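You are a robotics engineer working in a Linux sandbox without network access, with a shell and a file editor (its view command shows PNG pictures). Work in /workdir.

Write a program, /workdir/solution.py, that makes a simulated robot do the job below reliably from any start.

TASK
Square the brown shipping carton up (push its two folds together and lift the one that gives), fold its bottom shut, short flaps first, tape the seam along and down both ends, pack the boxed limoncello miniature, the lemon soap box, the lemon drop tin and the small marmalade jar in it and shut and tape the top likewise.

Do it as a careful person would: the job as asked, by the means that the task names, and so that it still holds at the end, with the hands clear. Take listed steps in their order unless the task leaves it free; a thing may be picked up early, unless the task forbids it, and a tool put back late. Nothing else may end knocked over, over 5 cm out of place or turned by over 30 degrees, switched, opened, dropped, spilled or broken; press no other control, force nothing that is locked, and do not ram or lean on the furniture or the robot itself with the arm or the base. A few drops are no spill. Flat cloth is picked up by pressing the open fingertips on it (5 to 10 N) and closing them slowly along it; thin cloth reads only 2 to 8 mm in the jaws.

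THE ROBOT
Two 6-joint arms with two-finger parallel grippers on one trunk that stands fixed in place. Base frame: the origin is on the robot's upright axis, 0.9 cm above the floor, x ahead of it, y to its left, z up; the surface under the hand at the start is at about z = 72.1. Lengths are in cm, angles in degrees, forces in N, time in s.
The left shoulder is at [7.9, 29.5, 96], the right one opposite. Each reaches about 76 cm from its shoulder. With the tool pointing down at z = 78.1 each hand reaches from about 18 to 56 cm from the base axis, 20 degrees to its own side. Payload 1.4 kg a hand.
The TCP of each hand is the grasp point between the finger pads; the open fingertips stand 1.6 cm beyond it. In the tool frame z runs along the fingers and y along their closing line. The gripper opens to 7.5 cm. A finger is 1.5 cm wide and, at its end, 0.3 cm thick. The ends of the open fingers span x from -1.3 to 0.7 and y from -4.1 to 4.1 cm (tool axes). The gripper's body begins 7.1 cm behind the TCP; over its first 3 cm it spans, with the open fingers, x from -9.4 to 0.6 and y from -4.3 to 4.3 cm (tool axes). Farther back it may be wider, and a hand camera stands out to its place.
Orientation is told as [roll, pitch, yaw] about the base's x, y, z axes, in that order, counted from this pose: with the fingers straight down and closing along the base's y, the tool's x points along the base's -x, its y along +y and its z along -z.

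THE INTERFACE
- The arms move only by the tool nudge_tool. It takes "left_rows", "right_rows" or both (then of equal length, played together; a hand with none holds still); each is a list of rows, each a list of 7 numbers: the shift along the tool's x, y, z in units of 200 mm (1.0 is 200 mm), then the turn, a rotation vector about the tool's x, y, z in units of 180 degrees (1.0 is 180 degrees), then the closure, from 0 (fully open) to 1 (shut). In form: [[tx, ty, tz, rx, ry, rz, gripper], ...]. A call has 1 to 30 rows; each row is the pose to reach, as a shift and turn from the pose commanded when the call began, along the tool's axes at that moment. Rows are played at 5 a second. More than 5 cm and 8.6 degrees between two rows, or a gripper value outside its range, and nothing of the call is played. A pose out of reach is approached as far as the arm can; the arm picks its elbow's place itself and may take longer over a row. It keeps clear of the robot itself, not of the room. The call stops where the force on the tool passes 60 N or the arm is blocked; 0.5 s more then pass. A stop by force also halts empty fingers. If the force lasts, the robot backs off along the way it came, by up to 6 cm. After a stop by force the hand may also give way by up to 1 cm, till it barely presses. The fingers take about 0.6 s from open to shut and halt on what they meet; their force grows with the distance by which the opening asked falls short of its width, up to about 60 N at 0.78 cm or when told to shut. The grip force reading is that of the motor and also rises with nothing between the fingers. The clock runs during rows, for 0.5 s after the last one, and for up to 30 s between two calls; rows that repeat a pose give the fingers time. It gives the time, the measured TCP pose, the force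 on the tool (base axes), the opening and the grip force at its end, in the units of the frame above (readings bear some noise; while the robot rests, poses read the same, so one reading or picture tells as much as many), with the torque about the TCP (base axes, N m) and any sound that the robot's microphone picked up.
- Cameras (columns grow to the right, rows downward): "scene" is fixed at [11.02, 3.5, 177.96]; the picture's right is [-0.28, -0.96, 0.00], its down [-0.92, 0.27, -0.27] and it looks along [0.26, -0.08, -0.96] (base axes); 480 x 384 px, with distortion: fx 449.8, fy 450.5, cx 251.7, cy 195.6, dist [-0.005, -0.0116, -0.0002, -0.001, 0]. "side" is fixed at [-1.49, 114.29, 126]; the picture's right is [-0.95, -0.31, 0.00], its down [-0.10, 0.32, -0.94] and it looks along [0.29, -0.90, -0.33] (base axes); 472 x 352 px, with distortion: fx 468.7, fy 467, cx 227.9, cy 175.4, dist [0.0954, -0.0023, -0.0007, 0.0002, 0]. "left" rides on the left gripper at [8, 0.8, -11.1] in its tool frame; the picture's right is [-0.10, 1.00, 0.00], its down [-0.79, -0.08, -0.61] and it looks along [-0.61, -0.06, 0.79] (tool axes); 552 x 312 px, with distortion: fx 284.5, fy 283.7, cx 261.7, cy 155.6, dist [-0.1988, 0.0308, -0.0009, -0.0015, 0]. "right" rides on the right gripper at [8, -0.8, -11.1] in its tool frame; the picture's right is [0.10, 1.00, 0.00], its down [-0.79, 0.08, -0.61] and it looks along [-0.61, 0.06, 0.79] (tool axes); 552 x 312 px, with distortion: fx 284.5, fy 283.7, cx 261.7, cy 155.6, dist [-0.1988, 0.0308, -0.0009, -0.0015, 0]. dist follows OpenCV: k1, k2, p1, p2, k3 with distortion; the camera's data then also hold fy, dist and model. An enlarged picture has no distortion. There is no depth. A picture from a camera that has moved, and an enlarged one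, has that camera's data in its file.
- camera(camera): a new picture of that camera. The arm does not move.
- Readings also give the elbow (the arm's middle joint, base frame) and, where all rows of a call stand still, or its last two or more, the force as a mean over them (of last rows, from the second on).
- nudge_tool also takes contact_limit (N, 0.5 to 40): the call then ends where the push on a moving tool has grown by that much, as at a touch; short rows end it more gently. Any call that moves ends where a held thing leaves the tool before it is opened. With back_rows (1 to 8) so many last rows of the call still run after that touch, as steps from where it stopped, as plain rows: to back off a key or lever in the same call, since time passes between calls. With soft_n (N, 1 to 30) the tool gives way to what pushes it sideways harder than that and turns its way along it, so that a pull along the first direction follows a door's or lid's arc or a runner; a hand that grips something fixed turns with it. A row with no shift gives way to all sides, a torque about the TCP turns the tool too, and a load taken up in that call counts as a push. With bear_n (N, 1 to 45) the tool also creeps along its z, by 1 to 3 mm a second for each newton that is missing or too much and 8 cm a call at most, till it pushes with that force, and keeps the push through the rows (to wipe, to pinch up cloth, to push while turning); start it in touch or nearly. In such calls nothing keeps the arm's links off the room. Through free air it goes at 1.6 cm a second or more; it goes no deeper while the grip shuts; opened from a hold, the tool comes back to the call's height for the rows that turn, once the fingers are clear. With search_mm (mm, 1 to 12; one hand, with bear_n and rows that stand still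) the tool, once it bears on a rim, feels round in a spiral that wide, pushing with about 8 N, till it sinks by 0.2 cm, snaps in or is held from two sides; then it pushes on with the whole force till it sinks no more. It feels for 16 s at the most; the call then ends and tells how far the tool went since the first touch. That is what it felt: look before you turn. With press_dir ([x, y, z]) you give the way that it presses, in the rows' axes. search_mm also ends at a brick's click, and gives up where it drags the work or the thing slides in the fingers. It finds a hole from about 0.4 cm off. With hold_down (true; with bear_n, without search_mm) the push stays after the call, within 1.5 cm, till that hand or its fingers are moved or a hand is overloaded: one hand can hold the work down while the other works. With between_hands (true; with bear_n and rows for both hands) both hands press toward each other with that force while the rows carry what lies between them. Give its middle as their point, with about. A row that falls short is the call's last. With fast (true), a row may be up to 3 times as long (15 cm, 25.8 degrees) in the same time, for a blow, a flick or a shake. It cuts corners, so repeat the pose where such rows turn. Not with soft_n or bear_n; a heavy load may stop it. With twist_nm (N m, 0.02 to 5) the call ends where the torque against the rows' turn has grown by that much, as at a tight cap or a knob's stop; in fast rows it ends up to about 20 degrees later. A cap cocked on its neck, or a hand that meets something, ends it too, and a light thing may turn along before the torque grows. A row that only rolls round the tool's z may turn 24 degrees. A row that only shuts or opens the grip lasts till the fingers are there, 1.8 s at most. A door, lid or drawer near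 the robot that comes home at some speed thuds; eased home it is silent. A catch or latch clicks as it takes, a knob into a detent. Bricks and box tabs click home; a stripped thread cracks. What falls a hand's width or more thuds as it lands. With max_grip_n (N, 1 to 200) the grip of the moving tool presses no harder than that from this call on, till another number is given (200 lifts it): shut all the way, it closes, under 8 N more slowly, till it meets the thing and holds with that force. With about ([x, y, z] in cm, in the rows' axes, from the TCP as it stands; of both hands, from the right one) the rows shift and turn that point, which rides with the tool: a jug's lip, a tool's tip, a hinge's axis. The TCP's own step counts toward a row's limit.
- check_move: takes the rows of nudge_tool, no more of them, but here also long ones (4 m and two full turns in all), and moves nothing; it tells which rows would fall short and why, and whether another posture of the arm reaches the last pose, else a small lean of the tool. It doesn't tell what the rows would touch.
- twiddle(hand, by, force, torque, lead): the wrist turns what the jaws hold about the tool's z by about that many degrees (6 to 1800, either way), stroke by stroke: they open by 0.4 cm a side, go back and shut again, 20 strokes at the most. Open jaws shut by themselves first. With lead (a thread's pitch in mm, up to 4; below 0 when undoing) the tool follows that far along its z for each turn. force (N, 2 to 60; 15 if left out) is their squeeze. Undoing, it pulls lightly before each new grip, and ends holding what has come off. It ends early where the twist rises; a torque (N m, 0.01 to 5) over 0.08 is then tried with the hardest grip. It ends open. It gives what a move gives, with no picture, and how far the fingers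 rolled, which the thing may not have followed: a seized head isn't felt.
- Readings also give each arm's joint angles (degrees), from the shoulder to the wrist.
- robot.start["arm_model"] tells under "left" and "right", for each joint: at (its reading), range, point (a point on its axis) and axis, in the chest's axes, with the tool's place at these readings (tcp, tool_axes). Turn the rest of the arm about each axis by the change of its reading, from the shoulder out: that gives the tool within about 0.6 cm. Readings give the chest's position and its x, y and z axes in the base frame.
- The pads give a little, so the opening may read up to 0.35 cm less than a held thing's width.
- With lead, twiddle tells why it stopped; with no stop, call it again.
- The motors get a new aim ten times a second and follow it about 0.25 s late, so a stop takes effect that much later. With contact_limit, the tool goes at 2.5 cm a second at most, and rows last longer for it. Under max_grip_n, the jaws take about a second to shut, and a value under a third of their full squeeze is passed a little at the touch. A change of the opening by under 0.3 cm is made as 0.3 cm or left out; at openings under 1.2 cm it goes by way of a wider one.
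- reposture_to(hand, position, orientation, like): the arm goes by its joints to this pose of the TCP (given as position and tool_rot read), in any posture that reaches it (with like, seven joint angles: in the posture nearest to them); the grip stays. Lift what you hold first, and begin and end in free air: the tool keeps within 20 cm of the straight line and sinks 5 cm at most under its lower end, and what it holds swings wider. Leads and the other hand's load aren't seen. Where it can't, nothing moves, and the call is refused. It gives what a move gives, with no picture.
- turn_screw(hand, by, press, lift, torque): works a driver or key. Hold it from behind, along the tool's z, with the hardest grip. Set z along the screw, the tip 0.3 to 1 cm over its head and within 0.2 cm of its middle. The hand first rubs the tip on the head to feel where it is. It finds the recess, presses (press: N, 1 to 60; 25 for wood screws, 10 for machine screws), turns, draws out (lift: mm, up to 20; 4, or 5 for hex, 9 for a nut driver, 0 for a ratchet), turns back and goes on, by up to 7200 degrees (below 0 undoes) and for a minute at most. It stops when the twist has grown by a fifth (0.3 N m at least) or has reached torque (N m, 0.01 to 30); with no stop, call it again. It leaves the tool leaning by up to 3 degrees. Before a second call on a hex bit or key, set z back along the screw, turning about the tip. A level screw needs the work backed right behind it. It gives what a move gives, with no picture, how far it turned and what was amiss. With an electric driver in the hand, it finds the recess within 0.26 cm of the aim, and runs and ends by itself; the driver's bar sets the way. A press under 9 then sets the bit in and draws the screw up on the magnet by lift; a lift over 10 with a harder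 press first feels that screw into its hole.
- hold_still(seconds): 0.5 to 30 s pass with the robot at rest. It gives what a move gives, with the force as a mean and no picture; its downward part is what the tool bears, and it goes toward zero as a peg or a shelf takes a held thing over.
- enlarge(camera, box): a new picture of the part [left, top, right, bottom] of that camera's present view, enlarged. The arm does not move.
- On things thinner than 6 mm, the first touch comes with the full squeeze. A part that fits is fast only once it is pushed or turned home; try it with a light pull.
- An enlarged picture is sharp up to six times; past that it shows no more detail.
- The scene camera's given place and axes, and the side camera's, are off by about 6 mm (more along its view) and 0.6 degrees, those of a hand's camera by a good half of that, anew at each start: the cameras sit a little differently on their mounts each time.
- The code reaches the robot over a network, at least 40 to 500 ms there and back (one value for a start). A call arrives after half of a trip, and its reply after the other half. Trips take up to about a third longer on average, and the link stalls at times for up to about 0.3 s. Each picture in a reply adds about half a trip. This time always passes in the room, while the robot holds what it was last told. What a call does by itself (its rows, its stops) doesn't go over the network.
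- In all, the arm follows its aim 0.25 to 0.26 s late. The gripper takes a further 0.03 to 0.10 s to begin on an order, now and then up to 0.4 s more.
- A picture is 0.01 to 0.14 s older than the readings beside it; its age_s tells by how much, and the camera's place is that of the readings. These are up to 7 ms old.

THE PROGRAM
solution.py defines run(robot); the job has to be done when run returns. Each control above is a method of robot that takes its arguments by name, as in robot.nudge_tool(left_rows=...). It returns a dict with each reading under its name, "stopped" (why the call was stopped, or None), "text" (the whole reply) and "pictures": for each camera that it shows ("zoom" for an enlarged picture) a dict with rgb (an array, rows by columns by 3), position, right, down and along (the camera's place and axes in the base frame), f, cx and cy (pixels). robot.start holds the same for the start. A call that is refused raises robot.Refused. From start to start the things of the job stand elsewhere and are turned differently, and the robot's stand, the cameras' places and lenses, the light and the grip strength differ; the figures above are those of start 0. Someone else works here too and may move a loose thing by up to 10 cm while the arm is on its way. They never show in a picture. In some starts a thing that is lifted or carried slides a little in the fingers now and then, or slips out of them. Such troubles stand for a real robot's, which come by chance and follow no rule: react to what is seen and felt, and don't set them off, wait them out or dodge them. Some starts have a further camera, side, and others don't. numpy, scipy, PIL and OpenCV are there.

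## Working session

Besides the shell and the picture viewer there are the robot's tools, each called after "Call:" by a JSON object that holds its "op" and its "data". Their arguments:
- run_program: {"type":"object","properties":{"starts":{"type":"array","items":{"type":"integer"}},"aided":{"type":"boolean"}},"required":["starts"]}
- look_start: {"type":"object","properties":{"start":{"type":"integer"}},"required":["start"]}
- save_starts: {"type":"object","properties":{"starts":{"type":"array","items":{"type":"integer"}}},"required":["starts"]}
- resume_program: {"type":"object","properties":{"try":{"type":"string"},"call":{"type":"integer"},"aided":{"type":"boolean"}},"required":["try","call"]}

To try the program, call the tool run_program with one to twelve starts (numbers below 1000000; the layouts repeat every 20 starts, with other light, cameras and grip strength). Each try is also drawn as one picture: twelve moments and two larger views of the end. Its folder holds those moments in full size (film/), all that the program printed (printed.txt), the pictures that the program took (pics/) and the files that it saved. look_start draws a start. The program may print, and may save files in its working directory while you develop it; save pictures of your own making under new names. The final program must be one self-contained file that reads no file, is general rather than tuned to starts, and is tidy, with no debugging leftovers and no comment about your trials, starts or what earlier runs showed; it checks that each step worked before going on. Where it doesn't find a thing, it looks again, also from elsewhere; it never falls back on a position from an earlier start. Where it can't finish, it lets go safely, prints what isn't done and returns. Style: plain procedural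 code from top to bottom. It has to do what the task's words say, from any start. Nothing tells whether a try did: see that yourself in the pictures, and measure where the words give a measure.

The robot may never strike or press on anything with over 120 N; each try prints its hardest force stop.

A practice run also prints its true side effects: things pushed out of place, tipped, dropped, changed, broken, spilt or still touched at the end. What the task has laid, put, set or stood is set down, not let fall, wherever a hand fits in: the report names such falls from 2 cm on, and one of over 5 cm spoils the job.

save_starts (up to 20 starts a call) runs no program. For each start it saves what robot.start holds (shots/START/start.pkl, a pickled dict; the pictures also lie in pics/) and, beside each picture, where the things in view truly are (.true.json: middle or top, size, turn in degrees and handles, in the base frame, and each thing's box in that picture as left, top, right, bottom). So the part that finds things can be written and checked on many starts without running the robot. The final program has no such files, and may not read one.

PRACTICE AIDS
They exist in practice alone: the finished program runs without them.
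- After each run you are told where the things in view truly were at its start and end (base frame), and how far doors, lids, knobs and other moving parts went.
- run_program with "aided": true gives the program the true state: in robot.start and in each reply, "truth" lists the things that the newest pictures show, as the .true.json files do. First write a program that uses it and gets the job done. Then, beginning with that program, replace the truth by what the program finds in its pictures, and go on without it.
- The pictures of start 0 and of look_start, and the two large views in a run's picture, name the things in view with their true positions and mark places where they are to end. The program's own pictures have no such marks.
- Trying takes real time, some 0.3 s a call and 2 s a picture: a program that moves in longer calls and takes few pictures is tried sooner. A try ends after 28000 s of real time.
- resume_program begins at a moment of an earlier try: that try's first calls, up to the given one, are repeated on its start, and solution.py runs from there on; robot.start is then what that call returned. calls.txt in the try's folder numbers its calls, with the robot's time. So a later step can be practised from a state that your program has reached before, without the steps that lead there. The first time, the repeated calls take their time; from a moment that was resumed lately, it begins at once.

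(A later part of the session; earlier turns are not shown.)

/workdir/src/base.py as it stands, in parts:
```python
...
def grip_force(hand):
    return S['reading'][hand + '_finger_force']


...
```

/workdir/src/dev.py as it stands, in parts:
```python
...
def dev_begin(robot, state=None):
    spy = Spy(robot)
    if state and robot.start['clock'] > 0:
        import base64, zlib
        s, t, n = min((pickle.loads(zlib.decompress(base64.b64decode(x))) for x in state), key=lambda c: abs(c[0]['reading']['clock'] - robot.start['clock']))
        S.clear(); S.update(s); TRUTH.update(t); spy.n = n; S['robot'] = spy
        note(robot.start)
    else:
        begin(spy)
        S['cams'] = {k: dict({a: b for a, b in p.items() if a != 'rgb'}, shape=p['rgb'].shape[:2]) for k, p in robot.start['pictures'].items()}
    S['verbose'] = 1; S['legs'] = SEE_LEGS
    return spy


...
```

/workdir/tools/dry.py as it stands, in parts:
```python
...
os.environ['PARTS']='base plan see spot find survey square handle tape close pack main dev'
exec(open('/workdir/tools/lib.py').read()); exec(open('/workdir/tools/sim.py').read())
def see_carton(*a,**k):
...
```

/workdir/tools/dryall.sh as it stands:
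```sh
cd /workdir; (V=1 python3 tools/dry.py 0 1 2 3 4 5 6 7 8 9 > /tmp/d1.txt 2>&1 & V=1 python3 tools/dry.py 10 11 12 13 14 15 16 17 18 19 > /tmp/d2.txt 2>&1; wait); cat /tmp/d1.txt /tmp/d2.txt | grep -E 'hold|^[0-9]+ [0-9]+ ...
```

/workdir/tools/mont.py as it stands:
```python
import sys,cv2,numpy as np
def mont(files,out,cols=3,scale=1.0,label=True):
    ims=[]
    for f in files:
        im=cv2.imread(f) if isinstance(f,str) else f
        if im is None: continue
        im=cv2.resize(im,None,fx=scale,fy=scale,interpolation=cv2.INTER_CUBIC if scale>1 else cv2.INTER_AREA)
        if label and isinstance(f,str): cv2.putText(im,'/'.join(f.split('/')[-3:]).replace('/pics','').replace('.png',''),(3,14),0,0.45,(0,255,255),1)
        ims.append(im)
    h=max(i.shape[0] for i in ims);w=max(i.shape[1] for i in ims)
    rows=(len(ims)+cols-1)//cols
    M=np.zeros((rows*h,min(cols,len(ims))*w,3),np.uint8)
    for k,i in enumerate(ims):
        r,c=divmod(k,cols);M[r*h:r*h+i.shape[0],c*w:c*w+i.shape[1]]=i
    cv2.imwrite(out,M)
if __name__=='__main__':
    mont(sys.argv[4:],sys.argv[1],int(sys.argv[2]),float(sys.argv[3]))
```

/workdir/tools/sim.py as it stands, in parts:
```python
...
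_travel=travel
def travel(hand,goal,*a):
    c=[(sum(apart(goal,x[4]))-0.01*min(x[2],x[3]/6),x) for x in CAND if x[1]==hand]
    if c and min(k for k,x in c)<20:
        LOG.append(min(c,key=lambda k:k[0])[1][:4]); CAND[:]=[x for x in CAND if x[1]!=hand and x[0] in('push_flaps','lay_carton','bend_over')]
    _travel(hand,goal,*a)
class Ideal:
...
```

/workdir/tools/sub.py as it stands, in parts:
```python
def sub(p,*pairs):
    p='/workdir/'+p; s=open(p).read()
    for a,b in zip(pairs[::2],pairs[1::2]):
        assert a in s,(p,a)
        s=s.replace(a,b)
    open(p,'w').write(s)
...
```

```bash
cd /workdir && cat src/tape.py src/close.py src/main.py
```

```text
# ---------------------------------------------------------------- the tape gun

ROLLER, ROLLER_RADIUS, GUN_WEIGHT, GUN_MIDDLE = vec(10.6, -6.15, 2.9), 1.2, 4.7, vec(-1, -0.5, 2.5)
GUN_BALLS = np.array([(*(2.8 * toward(a))[:2], 2.9, 3.1) for a in range(0, 360, 45)] + [(x, -2.75, 2.9, 1.8) for x in (-11, -14, -17.3)]
                     + [(6.5, -3.5, 2.9, 2.2)])
GUN_NOSE = np.array([(10.3, y, z, 2) for y in (-3, -6) for z in (1.5, 4.3)])
GUN_HANDLE, HOLD, END_WALL, LEGS = 2.2, 28, (LENGTH + BOARD) / 2 + ROLLER_RADIUS, {'bottom': 5.8, 'top': 4.7}
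GUN_GRIP = placed((-7.2, -2.75, 0.9), rot((0, 1, 0), -20) @ down(180))


def gun_at(point, way, pitch):
    """The gun's pose with its roller at a point, heading this way, its handle tilted forward from upright."""
    R = axes(np.cross(UP, way), -UP * math.cos(math.radians(pitch)) - way * math.sin(math.radians(pitch)))
    return placed(point, R, ROLLER)


def swing_gun(goal, wary):
    """Takes the gun by its handle from behind and slides it over the bench."""
    G = S['poses']['gun']
    grips = [placed((x, -2.75, 1.2 + abs(tilt) / 30), rot((0, 1, 0), -lean) @ rot((1, 0, 0), tilt) @ down()) for x in (-9, -12) for lean in range(0, 51, 10)
             for tilt in range(-28, 29, 7)]
    way = [shifted(G, 7 * UP)] + [between(G, goal, t) for t in np.linspace(0, 1, 5)] + [shifted(goal, 7 * UP)]
    paths = np.array(way) @ np.array(grips)[:, None]
    paths[:, (0, -1)] = eased('right', paths[:, (0, -1)])
    path = list(paths[choose('right', paths, -4 * np.abs(paths[:, 1, 2, 1]), 2, opening=6, boxes=boxes_but('gun'), touching=True)[0]])
    travel('right', path[0], 6)
    if wary and not see_close('right', 'gun'):
        return
    move(right=path[1], speed=6, wait=1)
    grip(right=0, wait=7, options={'max_grip_n': 14})
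    rise = (measured('right')[2, 3] - path[1][2, 3]) * UP
    if abs(gap('right') - GUN_HANDLE) < 0.6 and rise[2] < 2:
        follow(right=[shifted(T, rise + UP) for T in path[1:-1] + path[-2:-1]] + [shifted(path[-2], rise)])
        note_thing('gun', goal)
    release('right', 6, [eased('right', shifted(measured('right'), 6 * UP))])


def bearing(G, push=(0, 0, 0)):
    """The right hand's aim that holds the gun in this pose and pushes so with its roller."""
    return pressing('right', G @ GUN_GRIP, (GUN_WEIGHT * UP, at(inv(GUN_GRIP), GUN_MIDDLE)), (push, at(inv(GUN_GRIP), ROLLER)))


def gun_move():
    """The least shift and turn of the gun after which the right hand can take its handle with the camera to the front."""
    G = S['poses']['gun']
    moves = grid_of(range(-24, 5, 2), range(-12, 13, 2), range(-70, 81, 10))
    places = bench_pose((*G[:2, 3], heading(G[:3, 0])) + moves)
    room = room_for(places, GUN_BALLS[:, :3], 1 - np.minimum(GUN_BALLS[:, 0], 0), 'gun')
    bonus = np.minimum(room - 5, 0) - np.linalg.norm(moves * (1, 1, 0.08), axis=1) / 20 - 0.4 * moves.any(1)
    paths = np.stack([places @ pose(rise * UP) @ GUN_GRIP for rise in (0, 8)], 1)
    k = choose('right', paths, bonus, 2.2, opening=7, boxes=boxes_but('gun'), touching=True, partner=False)[0]
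    if S.get('verbose') and moves[k].any(): print('   gun move', moves[k], 'room %.1f' % room[k])  #dev
    return moves[k].any(), places[k]


def note_gun_held(balls):
    S['held']['right'] = np.column_stack([at(inv(GUN_GRIP), balls[:, :3]), balls[:, 3]])


def carry_gun(G):
    """Takes the gun through free air to a pose; here its nose, too, has to keep clear of all things."""
    note_gun_held(np.vstack([GUN_BALLS, GUN_NOSE]))
    travel('right', bearing(G), margin=6)
    note_gun_held(GUN_BALLS)


def take_gun():
    for attempt in range(6):
        see_thing('gun')
        needed, G = gun_move()
        if needed:
            swing_gun(G, attempt < 2)
            continue
        travel('right', shifted(G, 7 * UP) @ GUN_GRIP, 7)
        if attempt > 2 or see_close('right', 'gun'):
            move(right=G @ GUN_GRIP, speed=6, wait=2)
            grip(right=0, wait=5)
            print('   gun grip', gap('right'))  #dev
            if abs(gap('right') - GUN_HANDLE) < 0.6:
                del S['things']['gun']
                note_gun_held(GUN_BALLS)
                return move(right=[bearing(shifted(G, z * UP)) for z in (1, 7)], speed=8, wait=2)
            release('right', 7, [shifted(G, 7 * UP) @ GUN_GRIP])
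    raise Failed('the tape gun cannot be taken')


def put_gun_back():
    for attempt in range(4):
        see_thing('gun')
        distance, angle = apart(S['poses']['gun'], S['gun home'])
        if distance < 2.5 and angle < 15:
            return
        swing_gun(S['gun home'], attempt < 1)
    raise Failed('the tape gun is not back in its place')


def lay_gun():
    """Lays the gun back where it was taken."""
    G = S['poses']['gun']
    carry_gun(shifted(G, 7 * UP))
    move(right=[bearing(shifted(G, 0.5 * UP)), G @ GUN_GRIP], speed=3, wait=2)
    release('right', 7, [shifted(G, 7 * UP) @ GUN_GRIP])
    note_thing('gun', G)


def gun_over(end, ahead, rise):
    """The gun's pose with its roller so far along the seam from the middle, and so far above it."""
    return gun_at(seam_point(end, -ahead, rise), -S['carton'][:3, 0], np.interp(ahead, (-12, -7, 10.5, 12), (13, 18, 44, 54)))


def roller_now():
    return at(measured('right') @ inv(GUN_GRIP), ROLLER)


def rips_heard():
    """The tape rips every two centimetres or so as it comes off the roll, and snaps when it is cut."""
    return S['heard'].split('snap')[0].count('rip')


def roll(end, first, last, normal):
    """Presses the roller on a face of the carton and rolls it to a place or over the face's edge; counts the rips of the tape."""
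    before, miss, depths, push = rips_heard(), np.zeros(3), [], 6.5 + 1.5 * normal[2]
    for place in np.linspace(first, last, 2 + int(math.dist(first, last) / 1.4)):
        G, near_edge = gun_over(end, *place), place[0] == -END_WALL and place[1] > -1.5
        move(right=bearing(shifted(G, miss), -(5 if near_edge else push) * normal), speed=4, wait=1)
        while not (depths or normal[2] or rips_heard() > before) and push < 9:
            push += 1.5
            move(right=bearing(G, -push * normal), speed=4, wait=1)
        short = at(G, ROLLER) - roller_now()
        depths.append(short @ normal)
        miss = np.clip(miss + 0.6 * (short - normal * depths[-1]), -2.5, 2.5)
        if near_edge and depths[-1] > np.median(depths) + 0.6:
            break
        if depths[-1] > 3:
            move(right=bearing(shifted(G, 3 * normal)), speed=4)
            raise Failed('the carton gives way to the tape gun')
    if push > 6.5 and not normal[2]: print('   push', push)  #dev
    return rips_heard() - before


def best_hold(end, holds, bonus, stations, opening):
    """Of these poses, the one in which the left hand presses best while the gun passes these stations."""
    mates = np.array([gun_over(end, *station) @ GUN_GRIP for station in stations])
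    shut = (S['carton'], S['angle'], {**S['folds'], **{(wall, end): 90 for wall in WALLS}})
    merit = merits('left', holds[:, None].repeat(len(mates), 1), bonus, opening=opening, touching=True, partner=mates, **surroundings([shut]))
    best = np.argsort(-merit)[:400]
    aims, share = utmost('left', holds[best], (-HOLD * UP, TIP))
    k = np.argmax(merit[best] + 3 * share + 3 * np.minimum(arms_apart(aims[:, None], mates).min(1) - 6.5, 0))
    if S.get('verbose'): print('   hold %.1f share %.2f aim %.1f real %.1f' % (merit[best[k]] - bonus[best[k]], share[k], arms_apart(aims[k], mates).min(), 3 + clearance('left', holds[[best[k]] * len(mates)], opening, [], partner=mates)[1].min()), fm(solve_arm('left', holds[best[k]])[0], 0))  #dev
    return holds[best[k]], shut


def hold_shut(end):
    """The open fingers of the left hand, one on either side of the seam, press both long flaps down."""
    K = S['carton']
    turns = np.array([rot(UP, spin) @ rot(K[:3, 2], lean) @ axes(-UP, side * K[:3, 0]) for side in (1, -1) for lean in range(-50, 51, 5)
                      for spin in (0, -12, 12)])
    holds = placed([seam_point(end, along, 0.2) for along in (-3, -4.5)], turns).reshape(-1, 4, 4)
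    bonus = -2 * holds[:, 2, 2] - np.abs(holds[:, :3, 1] @ K[:3, 0]) + np.tile((0.3, 0), len(turns))
    T, shut = best_hold(end, holds, bonus, [(-END_WALL, 1.2), (-7, 1.2)], FULL_GAP)
    travel('left', eased('left', shifted(T, 9 * UP)), FULL_GAP)
    move(speed=4, left=eased('left', shifted(T, 4 * UP)))
    for push in (7, 14, 21, HOLD):
        height = np.clip(at(measured('left'), TIP)[2] - at(T, TIP)[2] - 2, 0, 2)
        move(speed=5, wait=1, left=pressing('left', shifted(T, height * UP), (-push * UP, TIP)))
    note_carton(*shut)
    return T


def hold_aside(end):
    """The closed fingers of the left hand press the carton down beside the way of the gun."""
    spots = [seam_point(end, along) + 6 * np.cross(UP, S['carton'][:3, 0]) for along in (-5, -2, 1, 4)]
    holds = placed(spots, slanted(range(-170, -49, 8), range(20, 69, 8), range(0, 360, 15))).reshape(-1, 4, 4)
    T = best_hold(end, holds, -2 * holds[:, 2, 2], ((-7, 1.2), (-3, 1.2), (2, 1.2), (7, 1.2), (12, 1.2), (12.5, -5)), 0.1)[0]
    travel('left', eased('left', shifted(T, 3 * UP)), 0.1)
    move(left=[T] + [pressing('left', T, (-push * UP, TIP)) for push in (8, HOLD)], speed=5, wait=2)
    return T


def cutting(end, tilt):
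    """The gun's pose at the end of its run, tilted on to its blade."""
    G = gun_over(end, END_WALL, -LEGS[end])
    return turned(G, at(G, ROLLER), np.cross(UP, S['carton'][:3, 0]), tilt)


def tape_seam(end):
    """Runs the gun up one end wall, along the seam and down the other wall, and cuts the tape; tells whether all of it took."""
    hold, way, top, leg = hold_shut(end), -S['carton'][:3, 0], ROLLER_RADIUS, -LEGS[end]
    carry_gun(gun_over(end, -END_WALL - 3, -4))
    S['heard'] = ''
    move(right=bearing(gun_over(end, -END_WALL, leg)), speed=4)
    roll(end, (-END_WALL, leg), (-END_WALL, top), -way)
    S['heard'] = S['heard'].split('snap')[-1]
    first_leg = rips_heard()
    roll(end, (np.clip((roller_now() - S['carton'][:3, 3]) @ way + 0.6, -10.2, -7.2), top), (-7, top), UP)
    move(left=[hold, shifted(hold, 4 * way + 6 * UP)], speed=8)
    hold = hold_aside(end)
    seam = roll(end, (-6, top), (10.4, top), UP)
    below_edge = min(roller_now()[2] - seam_point(end, 0, top)[2], 0) - 2
    corner = (10.6, top), (END_WALL, top), (END_WALL + 0.7, 0), (END_WALL + 0.4, below_edge)
    move(right=[bearing(gun_over(end, *place)) for place in corner], speed=4)
    last_leg = roll(end, (END_WALL, below_edge), (END_WALL, leg), way)
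    if last_leg == 1:
        last_leg += roll(end, (END_WALL, leg - 0.4), (END_WALL, leg - 0.7), way)
    for tilt in (26, 32, 38):
        move(right=[bearing(cutting(end, a), -4 * way) for a in (0, tilt)], speed=4, turn_speed=15, wait=2)
        if 'snap' in S['heard']:
            break
    move(right=[bearing(shifted(cutting(end, tilt), back * way)) for back in (0, 4)], speed=4)
    move(left=[hold, eased('left', shifted(hold, 5 * UP))], speed=8)
    print('   tape', first_leg, seam, last_leg, 'snap' in S['heard'], tilt)  #dev
    return min(first_leg, last_leg) >= 2 and seam >= 6 and 'snap' in S['heard']


def tape_shows(end):
    """Whether the seam is of a warmer colour than the flaps beside it, all along."""
    view = look('scene', S['carton'][:3, 3])
    spots = at(S['carton'], grid_of(np.linspace(-9, 9, 9), ENDS[end] * HEIGHT / 2, (-6, -5, 5, 6, -0.5, 0, 0.5)))
    warmth = sample(view['warmth'], project(view, spots)[0]).reshape(9, -1)
    print('   seam', fm(np.median(warmth[:, 4:], 1) - np.median(warmth[:, :4], 1), 1))  #dev
    return (np.median(warmth[:, 4:], 1) - np.median(warmth[:, :4], 1) > 0.08).all()
# ---------------------------------------------------------------- shutting an end

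def taping_place(end):
    """A place for the carton where the gun has a clear run over it, passing just in front of the left arm that holds it."""
    places = grid_of(range(32, 56), range(-36, -3), (4, 7))
    away = places[:, :2] - FEET['left'][:2]
    places[:, 2] += np.degrees(np.arctan2(away[:, 1], away[:, 0]))
    merit = roominess(places, np.vstack([STANDING_OUTLINE, (25, 0, 17), (-34 * (end == 'bottom'), 0, 12)]), [0] * len(STANDING_OUTLINE) + [50, 50])
    merit -= np.maximum(np.linalg.norm(away, axis=1) - 60, 0) / 3 + np.linalg.norm((places - (45, -15, -46)) / (12, 12, 20), axis=1)
    stations = [gun_over(end, *place) for place in ((-3 - END_WALL, -4), (-END_WALL, 1), (END_WALL, 1), (END_WALL, -LEGS[end]))] + [cutting(end, 26)]
    paths = standing(end, places)[:, None] @ inv(S['carton']) @ stations @ GUN_GRIP
    return places[choose('right', paths, merit, 4, opening=GUN_HANDLE, boxes=boxes_but('carton', 'gun'), partner=False)[0]]


def free_place(liked, leeway):
    """The place for the carton that is nearest to the liked one and leaves it room."""
    places = liked + grid_of(range(-12, 13), range(-20, 21), range(-12, 13, 4))
    return places[np.argmax(roominess(places) - np.linalg.norm((places - liked) / leeway, axis=1))]


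def least_fold(flaps):
    return min(S['folds'].get(flap, 0) for flap in flaps)


def fold_short_flaps(end, angle):
    """Bends the two flaps a little, each by itself, and then pushes both in so far; if they jam, one after the other."""
    flaps, jammed = [(wall, end) for wall in SHORT], False
    for _ in range(8):
        flap, (propped, _) = sorted(flaps, key=lambda f: least_fold([f]))
        if least_fold([flap]) > resting_angle(angle) - 13:
            return
        if least_fold([flap]) < 13:
            bend(flap, 60)
        else:
            jammed |= not push_flaps(SHORT, end, angle, propped if jammed else None)
        see_carton(flaps=[f for f in flaps if not 35 < least_fold([f]) < 50])
    raise Failed('the short %s flaps do not stay folded' % end)


def fold_long_flaps(end):
    for _ in range(6):
        wall, propped = sorted(LONG, key=lambda w: least_fold([(w, end)]))
        if least_fold([(wall, end)]) > 38:
            return
        push_flaps(LONG, end, 88, propped)
        see_carton(flaps=[(wall, end), (propped, end)])
    raise Failed('the long %s flaps do not stay folded' % end)


def shut_bottom():
    stand_carton('bottom')
    if least_fold([(wall, 'bottom') for wall in LONG]) < 13:
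        shift_carton('bottom', taping_place('bottom'))
        fold_short_flaps('bottom', 118)
        for wall in SHORT:
            crease((wall, 'bottom'), 158)
            see_carton()
        shift_carton('bottom', taping_place('bottom'))
    fold_long_flaps('bottom')


def shut_top():
    """The goods leave room to crease only one short flap; the other is held down while the first long flap goes over it."""
    for _ in range(3):
        if least_fold([('front', 'top')]) < 13:
            shift_carton('top', free_place(vec(42, -18, -83), (4, 6, 8)))
            fold_short_flaps('top', 108)
            crease(('right', 'top'), 158)
            see_carton()
            bend_over(('front', 'top'), 52, ('left', 'top'))
            see_carton(flaps=[('front', 'top')])
    if least_fold([('back', 'top')]) < 13:
        shift_carton('top', taping_place('top'))
    fold_long_flaps('top')


def tape_end(end):
    """Tapes the seam, unless a whole run of the gun has been heard already, and looks whether the tape holds."""
    if S['taped'] != end:
        if least_fold([(wall, end) for wall in LONG]) == 90 and not tape_shows(end):
            see_carton(flaps=[(wall, end) for wall in LONG])
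        shift_carton(end, taping_place(end), 2.5)
        fold_long_flaps(end)
        take_gun()
        S['taped'] = end if tape_seam(end) else None
        park('left')
        lay_gun()
        see_carton()
    if not (S['taped'] and tape_shows(end)):
        S['taped'] = None
        raise Failed('the tape does not hold the %s shut' % end)
    look_at_legs(end)  #dev
# ---------------------------------------------------------------- the job

def get_ready():
    """Finds all things, and calibrates arms and cameras on the flat carton."""
    see_flat_carton(on_bench((40, -20)), 40, 1)
    survey()
    place_flat_carton(4)
    calibrate()
    survey()
    S['gun home'] = S['poses']['gun']


def let_go(hands=HANDS):
    """Lays back what the hands hold and takes them clear of everything."""
    for hand in hands:
        T = measured(hand)
        away = eased(hand, shifted(T, (0, SIDE[hand], 3)) @ pose((0, 0, -4))) if clearance(hand, T)[1] < 4 else T
        if S['held'][hand] is None:
            release(hand, gap(hand) + 2, [away])
        else:
            move(speed=6, **{hand: [T, away]})
    park(*(hand for hand in HANDS if S['held'][hand] is None))
    if S['held']['right'] is not None and 'gun' not in S['things']:
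        lay_gun()
    elif any(load is not None for load in S['held'].values()):
        set_down(*S['taken'])
    park(*HANDS)


def take_stock():
    """Sees how the carton stands after a step was broken off, and where the gun lies if it has slipped."""
    K = S['carton']
    flaps = [(wall, end) for wall in WALLS for end in ENDS if ENDS[end] * K[2, 1] > 0.9 and S['folds'].get((wall, end), 0) < 75]
    see_carton(spread=2.5, angle_spread=3 if S['folds'] else 30, flaps=flaps)
    if 'gun' not in S['things']:
        see_thing('gun', 30)


STEPS = (('find the things', get_ready), ('square the carton', square_up), ('fold the bottom shut', shut_bottom),
         ('tape the bottom', tape_end, 'bottom'), ('pack the goods', pack_goods), ('fold the top shut', shut_top),
         ('tape the top', tape_end, 'top'), ('put the tape gun back', put_gun_back))


def managed(step, *details):
    """Does a step and tells whether it worked."""
    try:
        step(*details)
    except (Failed, S['robot'].Refused) as trouble:
        print('Trouble:', trouble)
        print(whence(trouble)); look()  #dev
        return False
    return True


def accomplished(step, *details):
    """Tries a step up to five times, letting go and looking at the carton after each failure."""
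    for _ in range(5):
        if managed(step, *details):
            return True
        free = any(managed(let_go, hands) for hands in (HANDS, HANDS[::-1], HANDS))
        if not (free and (step is get_ready or managed(take_stock))):
            break
    return False


def run(robot):
    begin(robot)
    dev_begin(robot, STATE)  #dev
    for k, (_, *step) in enumerate(STEPS):
        if k < S.get('step', 0): continue  #dev
        if not accomplished(*step):
            print('Not done:', ', '.join(name for name, *_ in STEPS[k:]))
            return
        S['step'] = k + 1; checkpoint(str(k + 1))  #dev
    managed(let_go)
    print('The carton is packed, and taped at both ends.')
```

```bash
cd /workdir && cat src/pack.py; cat tools/lib.py tools/sub.py
```

```text
# ---------------------------------------------------------------- packing

BERTHS = {'limoncello': (-2.6, -4.0, 0), 'soap box': (-5.5, 1.3, 0), 'jar': (1.9, 1.3, 0), 'tin': (-5.0, 1.0, 3.0)}
PITCHES, TILTS = np.arange(-54, 37, 6), np.arange(-20, 21, 5)


def berth(name):
    """Where in the carton a thing is to lie; the end under the right flap stays free, so that this flap can be creased."""
    along, across, level = BERTHS[name]
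    K = S['carton']
    return pose(at(K, (along, BOARD + level - HEIGHT / 2, across)), rot(UP, heading(K[:3, 0])))


def over_carton(point, margin):
    return (np.abs(at(inv(S['carton']), point)[::2]) < vec(LENGTH, WIDTH) / 2 + margin).all()


def raised(hand, T, rises):
    """Tool poses so far straight above each of these."""
    above = pose(T[..., None, :3, 3] + np.outer(rises, UP), T[..., None, :3, :3])
    return np.where((np.array(rises) > 1)[:, None, None], eased(hand, above), above)


def holds(hand, name, places, pitches, tilts, rises, opening):
    """For each of these poses of a thing and each pitch of the fingers: the merit of the best hold on it, and its tool pose."""
    length, width, height = S['sizes'][name]
    grid = np.stack(np.meshgrid(pitches, tilts, range(0, 360, 15 if length == width else 180), indexing='ij'), -1).reshape(-1, 3)
    R = FINGERS_DOWN @ Rotation.from_euler('yxz', grid, degrees=True).as_matrix()
    tip = np.maximum(min(height - 2.8, 1.3), 0.6 + np.abs(R[:, 2, 1]) * opening / 2)
    overlap = height - tip - np.abs(R[:, 2, 1]) * width / 2
    liking = 3 * np.minimum(overlap - 1.8, 0) - np.abs(grid[:, 1]) / 20 - np.abs(grid[:, 0] - 15) / 200 + np.minimum(grid[:, 0] + 20, 0) / 12
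    T = np.array(places)[:, None] @ pose(np.outer(tip, UP) - R @ TIP + (R @ vec(0.5, 0, 1.1)) * vec(1, 1, 0), R)
    merit = merits(hand, raised(hand, T.reshape(-1, 4, 4), rises), enough=1.5, opening=opening, boxes=boxes_but(name), touching=True, partner=False)
    merit = (merit.reshape(T.shape[:2]) + liking).reshape(len(places), len(pitches), -1)
    return merit.max(2), np.take_along_axis(T.reshape(*merit.shape, 4, 4), merit.argmax(2)[..., None, None, None], 2)[:, :, 0]


def best_transfer(hand, name, places, bonus=0.0):
    """The best way for a hand to take a thing to one of these places: merit, the place, and the tool poses at both ends."""
    takes, starts = holds(hand, name, [S['poses'][name]], PITCHES, TILTS, (0, 3, 7), FULL_GAP)
    many = len(places) > 1
    able = np.argsort(-takes[0])[:4 if many else None]
    puts, ends = holds(hand, name, places, PITCHES[able], (-10, 0, 10) if many else TILTS, (0, 5, 10), S['sizes'][name][1] + 1)
    merit = np.minimum(takes[:, able], puts) + 0.2 * (takes[:, able] + puts) + np.reshape(bonus, (-1, 1))
    i, k = np.unravel_index(merit.argmax(), merit.shape)
    if S.get('verbose'): print('  ', name, hand, 'take %.1f put %.1f pitch %d' % (takes[0, able[k]], puts[i, k], PITCHES[able[k]]))  #dev
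    return merit[i, k], places[i], starts[0, able[k]], ends[i, k]


def staging_places(name):
    """Free places for a thing, and how well the right hand could pack it from each."""
    length, width, _ = S['sizes'][name]
    spots = grid_of(range(24, 60, 3), range(-24, 12, 3), range(0, 1 if length == width else 180, 20))
    spots = spots[(np.linalg.norm(spots[:, :2] - FEET['right'][:2], axis=1) < 53) & (np.linalg.norm(spots[:, :2] - FEET['left'][:2], axis=1) < 64)]
    places, rim = bench_pose(spots), outline(-S['sizes'][name] / 2, S['sizes'][name] / 2)
    room = room_for(places, rim, -1, name, 'board')
    board, half = S['things']['board'][0]
    off_board = box_distance(np.array([at(G, rim) for G in places]), (board, half + 9 * UP))
    places[:, :3, 3] = [underlay(G[:3, 3]) for G in places]
    free = (room > 1.5) & ((off_board.min(1) > 1.5) | (off_board.max(1) < -0.5))
    pitches = PITCHES[np.argsort(-holds('right', name, [berth(name)], PITCHES, TILTS, (0, 5, 10), width + 1)[0][0])[:3]]
    ease = holds('right', name, places[free], pitches, [0], (0, 7), FULL_GAP)[0].max(1) + 0.1 * np.minimum(room[free], 4)
    best = np.argsort(-ease)[:150]
    return places[free][best], 2 * np.minimum(ease[best] - 1.6, 0)


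def set_down(hand, name, place, T):
    way = raised(hand, T, (19, 14, 10, 7, 4.5, 2, 0.6, -0.1) if over_carton(place[:3, 3], 0) else (6, 2, 0.6, -0.1))
    if name == 'jar' and over_carton(place[:3, 3], 0):
        way[:-2, :3, 3] += S['carton'][:3, 0]
    travel(hand, way[0])
    follow(**{hand: way})
    print('gap %.2f' % gap(hand), end=' '); dbg('at', hand, TIP, place)  #dev
    note_thing(name, place)
    release(hand, gap(hand) + 1.2, way[-3::-1])


def squeeze(hand, width):
    """Closes on a light box again and again, each time a hair further, since the force limit alone is passed at the touch."""
    touched = False
    for opening in np.arange(1.11 * width, 0.9 * width, -0.055):
        grip(1, **{hand: opening + 0.55})
        grip(1, **{hand: opening})
        if touched and grip_force(hand) > 2.5:
            break
        touched = grip_force(hand) > 1.5
    grip(options={'max_grip_n': float(np.clip(grip_force(hand) + 1, 4, 7.5))}, **{hand: 0})


def transfer(hand, name, place, start, end, wary):
    """Takes a thing up and sets it down elsewhere; tells whether it did."""
    (length, width, height), G = S['sizes'][name], S['poses'][name]
    travel(hand, eased(hand, shifted(start, 4 * UP) @ pose((0, 0, -4))), FULL_GAP)
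    if not see_close(hand, name) and wary:
        return False
    start, G = S['poses'][name] @ inv(G) @ start, S['poses'][name]
    follow(**{hand: raised(hand, start, (6, 3.5, 0, 0))})
    if length == width:
        grip(wait=7, options={'max_grip_n': 12}, **{hand: 0})
    else:
        squeeze(hand, width)
    print('   grip %.2f/%.0f' % (gap(hand), grip_force(hand)), end=' '); dbg('at', hand, TIP, S['poses'][name], ' ')  #dev
    if not 0.8 < gap(hand) / width < 1.2:
        release(hand, FULL_GAP, raised(hand, start, (3, 7)))
        return False
    del S['things'][name]
    S['taken'] = hand, name, G, start
    S['held'][hand] = np.array([(*at(inv(start) @ G, (x * (length - width) / 2, 0, height / 2)), 0.6 * width) for x in (-1, 0, 1)])
    move(speed=8, **{hand: list(raised(hand, start, (3, 7)))})
    set_down(hand, name, place, end)
    return True


def draw_near(name):
    """A fingertip presses on a thing that lies too far off to be taken, and draws it nearer."""
    G, size = S['poses'][name], S['sizes'][name]
    shifts = grid_of(range(-14, -1), range(-8, 9, 2), 0)
    ways = pose(G[:3, 3] + shifts[:, None] * np.linspace(0.3, 1, 4)[:, None], G[:3, :3])
    room = room_for(ways, outline(-size / 2, size / 2), -1, name, 'board').min(1)
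    ease = np.max([holds(hand, name, ways[:, -1], PITCHES[::2], TILTS, (0, 7), FULL_GAP)[0].max(1) for hand in HANDS], 0)
    goal = ways[np.argmax(ease + 5 * np.minimum(room - 0.5, 0) - np.linalg.norm(shifts, axis=1) / 20), -1]
    paths = placed([at(T, size * UP) for T in (G, goal)], gripping(slanted(range(0, 360, 15), range(10, 66, 5), range(0, 360, 15)), -UP))
    hand, k = best_hand(paths, -paths[:, 0, 2, 2], opening=0.1, touching=True, boxes=boxes_but(name))
    (start, end), pull = paths[k], 2 * unit(goal[:3, 3] - G[:3, 3])
    print('   draw', name, hand, fm(goal[:2, 3] - G[:2, 3]))  #dev
    travel(hand, eased(hand, shifted(start, 3 * UP)), 0.1)
    move(speed=3, wait=2, **{hand: [start, pressing(hand, start, (-5 * UP, TIP)), pressing(hand, end, (pull - 5 * UP, TIP))]})
    move(speed=6, **{hand: [end, eased(hand, shifted(end, 4 * UP))]})
    note_thing(name, goal)


def find_fallen(name):
    """Finds a thing that has slipped out of a hand; tells whether it lies in the carton."""
    hand = S['taken'][0]
    below = at(measured(hand), TIP)
    release(hand, S['sizes'][name][1] + 1.2, raised(hand, measured(hand), (3, 6)))
    if over_carton(below, -2):
        return True
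    note_thing(name, pose(underlay(below)))
    try:
        see_thing(name, 28)
    except Failed:
        if not over_carton(below, 5):
            raise
        return True
    return False


def pack_thing(name):
    """The right hand packs a thing; if it can't take it well where it lies, the thing is first laid elsewhere."""
    for attempt in range(8):
        see_carton()
        see_thing(name)
        hand, (merit, *plan) = 'right', best_transfer('right', name, [berth(name)])
        direct = merit > -0.1 - 0.3 * attempt
        if not direct:
            places, ease = staging_places(name)
            hand, (merit, *plan) = max(((h, best_transfer(h, name, places, ease)) for h in HANDS), key=lambda way: way[1][0])
        try:
            if merit < -0.8 - 0.3 * attempt:
                draw_near(name)
            elif transfer(hand, name, *plan, attempt < 3) and direct:
                look('right'); true_good(name, True)  #dev
                return
        except Slipped:
            if find_fallen(name):
                return
    raise Failed('the %s cannot be packed' % name)


def pack_goods():
    stand_carton('top')
    flaps = [(wall, 'top') for wall in SHORT]
    for _ in range(2):
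        if max(S['folds'].get(flap, 0) for flap in flaps) > -12:
            push_flaps(SHORT, 'top', -55)
            see_carton(flaps=flaps)
    shift_carton('top', free_place(vec(43, -28, -80), (4, 4, 8)))
    for name in BERTHS:
        if name in S['poses']:
            pack_thing(name)
            S['poses'].pop(name)
            S['things'].pop(name, None)
import sys,os
sys.path.insert(0,'/workdir/tools')
from mont import mont
for _p in os.environ.get('PARTS','base plan see spot find survey square handle tape close pack dev').split(): exec(compile(open(f'/workdir/src/{_p}.py').read(),_p,'exec'))
def draw(view,boxes,camera=None,im=None,col=None):
    im=view['rgb'][:,:,::-1].astype(np.uint8).copy() if im is None else im
    camera=view['pose'] if camera is None else camera
    w,l,n,c=edge_marks(view,camera,boxes)
    if len(w):
        for p,k in zip(project(view,mark_places(boxes,w,l),camera)[0],np.abs(c).argmax(1)): cv2.circle(im,tuple((p*8).round().astype(int)),6,col or [(0,0,255),(0,255,0),(255,0,0)][k],-1,cv2.LINE_AA,3)
    cv2.drawContours(im,cv2.findContours(view['hidden'],cv2.RETR_LIST,cv2.CHAIN_APPROX_NONE)[0],-1,(255,255,0),1)
    return im
class Rb:
    def __init__(s,st): s.start=st
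def load(s):
    st=pickle.load(open(f'/workdir/shots/{s}/start.pkl','rb')); begin(Rb(st)); S['table']=72.7; return st
def ck(f,s=15):
    load(s); c=pickle.load(open('/workdir/runs/'+f,'rb')); S.update(c[0]); TRUTH.clear(); TRUTH.update(c[1])
def refresh(v):
    v['rgb']=v['rgb'].astype(np.float32); soft=np.log(cv2.GaussianBlur(v['rgb'],(0,0),0.6)+8)
    v['warmth'],v['light']=soft[...,0]-soft[...,2],soft[...,:2].mean(-1)
    if v['owner']=='scene': paint(v['hidden'], v, at(PLATE[0], CUBE * (PLATE[1] + 0.5)))
    return v
def survey_of(s):
    load(s); V,T,K,z=pickle.load(open(f'/workdir/runs/0{68 if s<12 else 69}_start{s}/survey.pkl','rb'))
    for v in V.values(): refresh(v)
    L=pickle.load(open('/workdir/tools/lay.pkl','rb'))[s]
    return V,{**L['T'],**T},L
def mapim(a):
    a=np.asarray(a)
    if a.dtype==bool: a=a*255
    a=np.clip(a,0,255).astype(np.uint8)
    a=np.dstack([a]*3) if a.ndim==2 else a[:,:,::-1]
    return a[::-1,::-1].copy()
def mp(p): return (int(MAP.shape[1]-1-(p[1]-MAP[0,0,1])/MAP_CELL),int(MAP.shape[0]-1-(p[0]-MAP[0,0,0])/MAP_CELL))
import glob
def sight(f):
    load(15); V,args,s,T,n=pickle.load(open(f,'rb')); S.update(s); TRUTH.clear(); TRUTH.update(T); S['robot'].n=n
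    return [refresh(v) for v in V],args
def sub(p,*pairs):
    p='/workdir/'+p; s=open(p).read()
    for a,b in zip(pairs[::2],pairs[1::2]):
        assert a in s,(p,a)
        s=s.replace(a,b)
    open(p,'w').write(s)
def put(p,name,text):
    """replaces the top-level function of this name"""
    import re
    p='/workdir/'+p; s=open(p).read(); a=s.index('def %s('%name); m=re.search(r'\n\n\n(?=\S)',s[a:])
    s=s[:a]+text.strip('\n')+(s[a+m.start():] if m else '\n') if text.strip() else s[:a]+(s[a+m.end():] if m else '')
    open(p,'w').write(s)
```

```bash
cd /workdir && python3 - <<'E'
import sys; sys.path.insert(0,'tools')
from sub import *
sub('src/dev.py',"S['robot'] = spy\n        note","S['robot'] = spy; S.setdefault('taped', None)\n        note")
open('tools/sim.py','a').write("check_loads=nothing\ndef grip_force(h): return 5\n")
E
timeout 570 bash tools/dryall.sh
```

```text
(no output)
```

```bash
cd /workdir; tail -5 /tmp/d1.txt | cut -c1-250; tail -5 /tmp/d2.txt | cut -c1-250; ps aux | grep dry.py | head; cat /tmp/d1.txt /tmp/d2.txt | grep -E '^[0-9]+ [0-9]+s' | cut -c1-250
```

```text
    world(s); S['gun home']=S['poses']['gun']; S['verbose']=V; t=time.time()
    ~~~~~^^^
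  File "<string>", line 39, in world
  File "find", line 94, in park
TypeError: travel() got an unexpected keyword argument 'margin'
    world(s); S['gun home']=S['poses']['gun']; S['verbose']=V; t=time.time()
    ~~~~~^^^
  File "<string>", line 39, in world
  File "find", line 94, in park
TypeError: travel() got an unexpected keyword argument 'margin'
agent    14987  0.0  0.0   4320  2680 ?        S    13:36   0:00 grep dry.py
```

```bash
cd /workdir && sed -i 's/^def travel(hand,goal,\*a):/def travel(hand,goal,*a,**kw):/; s/_travel(hand,goal,\*a)/_travel(hand,goal,*a,**kw)/' tools/sim.py && timeout 575 bash tools/dryall.sh; tail -3 /tmp/d1.txt | cut -c1-200
```

```text
2.9/0.83/11.9 0 9s 168  FAILED Failed('the carton gives way to the tape gun')roll:136 < tape_seam:192 < tape_end:85
2.9/0.82/11.9 1 7s 171  FAILED Failed('the carton gives way to the tape gun')roll:136 < tape_seam:192 < tape_end:85
2.9/0.82/12.1 2 8s 186  FAILED Failed('the carton gives way to the tape gun')roll:136 < tape_seam:192 < tape_end:85
2.9/0.83/11.8 3 9s 181 bend.r(0.7,5) FAILED Failed('the carton gives way to the tape gun')roll:136 < tape_seam:192 < tape_end:85
2.9/0.83/11.8 4 9s 181 bend.r(0.7,5) FAILED Failed('the carton gives way to the tape gun')roll:136 < tape_seam:192 < tape_end:85
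2.9/0.83/11.9 5 9s 167 bend.r(0.7,7) FAILED Failed('the carton gives way to the tape gun')roll:136 < tape_seam:192 < tape_end:85
2.9/0.84/11.8 6 8s 186  FAILED Failed('the carton gives way to the tape gun')roll:136 < tape_seam:192 < tape_end:85
2.9/0.83/11.7 7 9s 181 bend.r(0.7,6) FAILED Failed('the carton gives way to the tape gun')roll:136 < tape_seam:192 < tape_end:85
2.9/0.83/11.9 8 9s 181 bend.r(0.7,6) FAILED Failed('the carton gives way to the tape gun')roll:136 < tape_seam:192 < tape_end:85
2.9/0.83/11.9 9 8s 167  FAILED Failed('the carton gives way to the tape gun')roll:136 < tape_seam:192 < tape_end:85
2.9/0.83/11.9 10 9s 182 bend.r(0.7,6) FAILED Failed('the carton gives way to the tape gun')roll:136 < tape_seam:192 < tape_end:85
2.9/0.83/11.8 11 9s 181 bend.r(0.7,6) FAILED Failed('the carton gives way to the tape gun')roll:136 < tape_seam:192 < tape_end:85
2.8/0.68/13.9 12 8s 184 plan_carry.r(2.1,4) bend.r(-0.5,21) swing_gun.r(7.1,3) FAILED Failed('the carton gives way to the tape gun')roll:136 < tape_seam:192 < tape_end:85
3.0/0.69/13.7 13 7s 180 plan_carry.r(2.1,5) FAILED Failed('the carton gives way to the tape gun')roll:136 < tape_seam:192 < tape_end:85
2.9/0.84/11.7 14 9s 186  FAILED Failed('the carton gives way to the tape gun')roll:136 < tape_seam:192 < tape_end:85
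2.9/0.83/11.9 15 9s 181  FAILED Failed('the carton gives way to the tape gun')roll:136 < tape_seam:192 < tape_end:85
2.9/0.83/11.9 16 8s 187  FAILED Failed('the carton gives way to the tape gun')roll:136 < tape_seam:192 < tape_end:85
2.9/0.83/11.9 17 8s 180  FAILED Failed('the carton gives way to the tape gun')roll:136 < tape_seam:192 < tape_end:85
2.9/0.83/11.9 18 7s 171  FAILED Failed('the carton gives way to the tape gun')roll:136 < tape_seam:192 < tape_end:85
2.9/0.83/11.9 19 8s 181 bend.r(0.7,7) FAILED Failed('the carton gives way to the tape gun')roll:136 < tape_seam:192 < tape_end:85
(45 -15 -45) 7.7/34 (45 -15 -45) 7.7/34    gun grip 2.2
   hold 2.9 share 0.83 aim 11.9 real 5.5 (48 36 77 27 84 -7)
9 8s 167  FAILED Failed('the carton gives way to the tape gun')roll:136 < tape_seam:192 < tape_end:85
```

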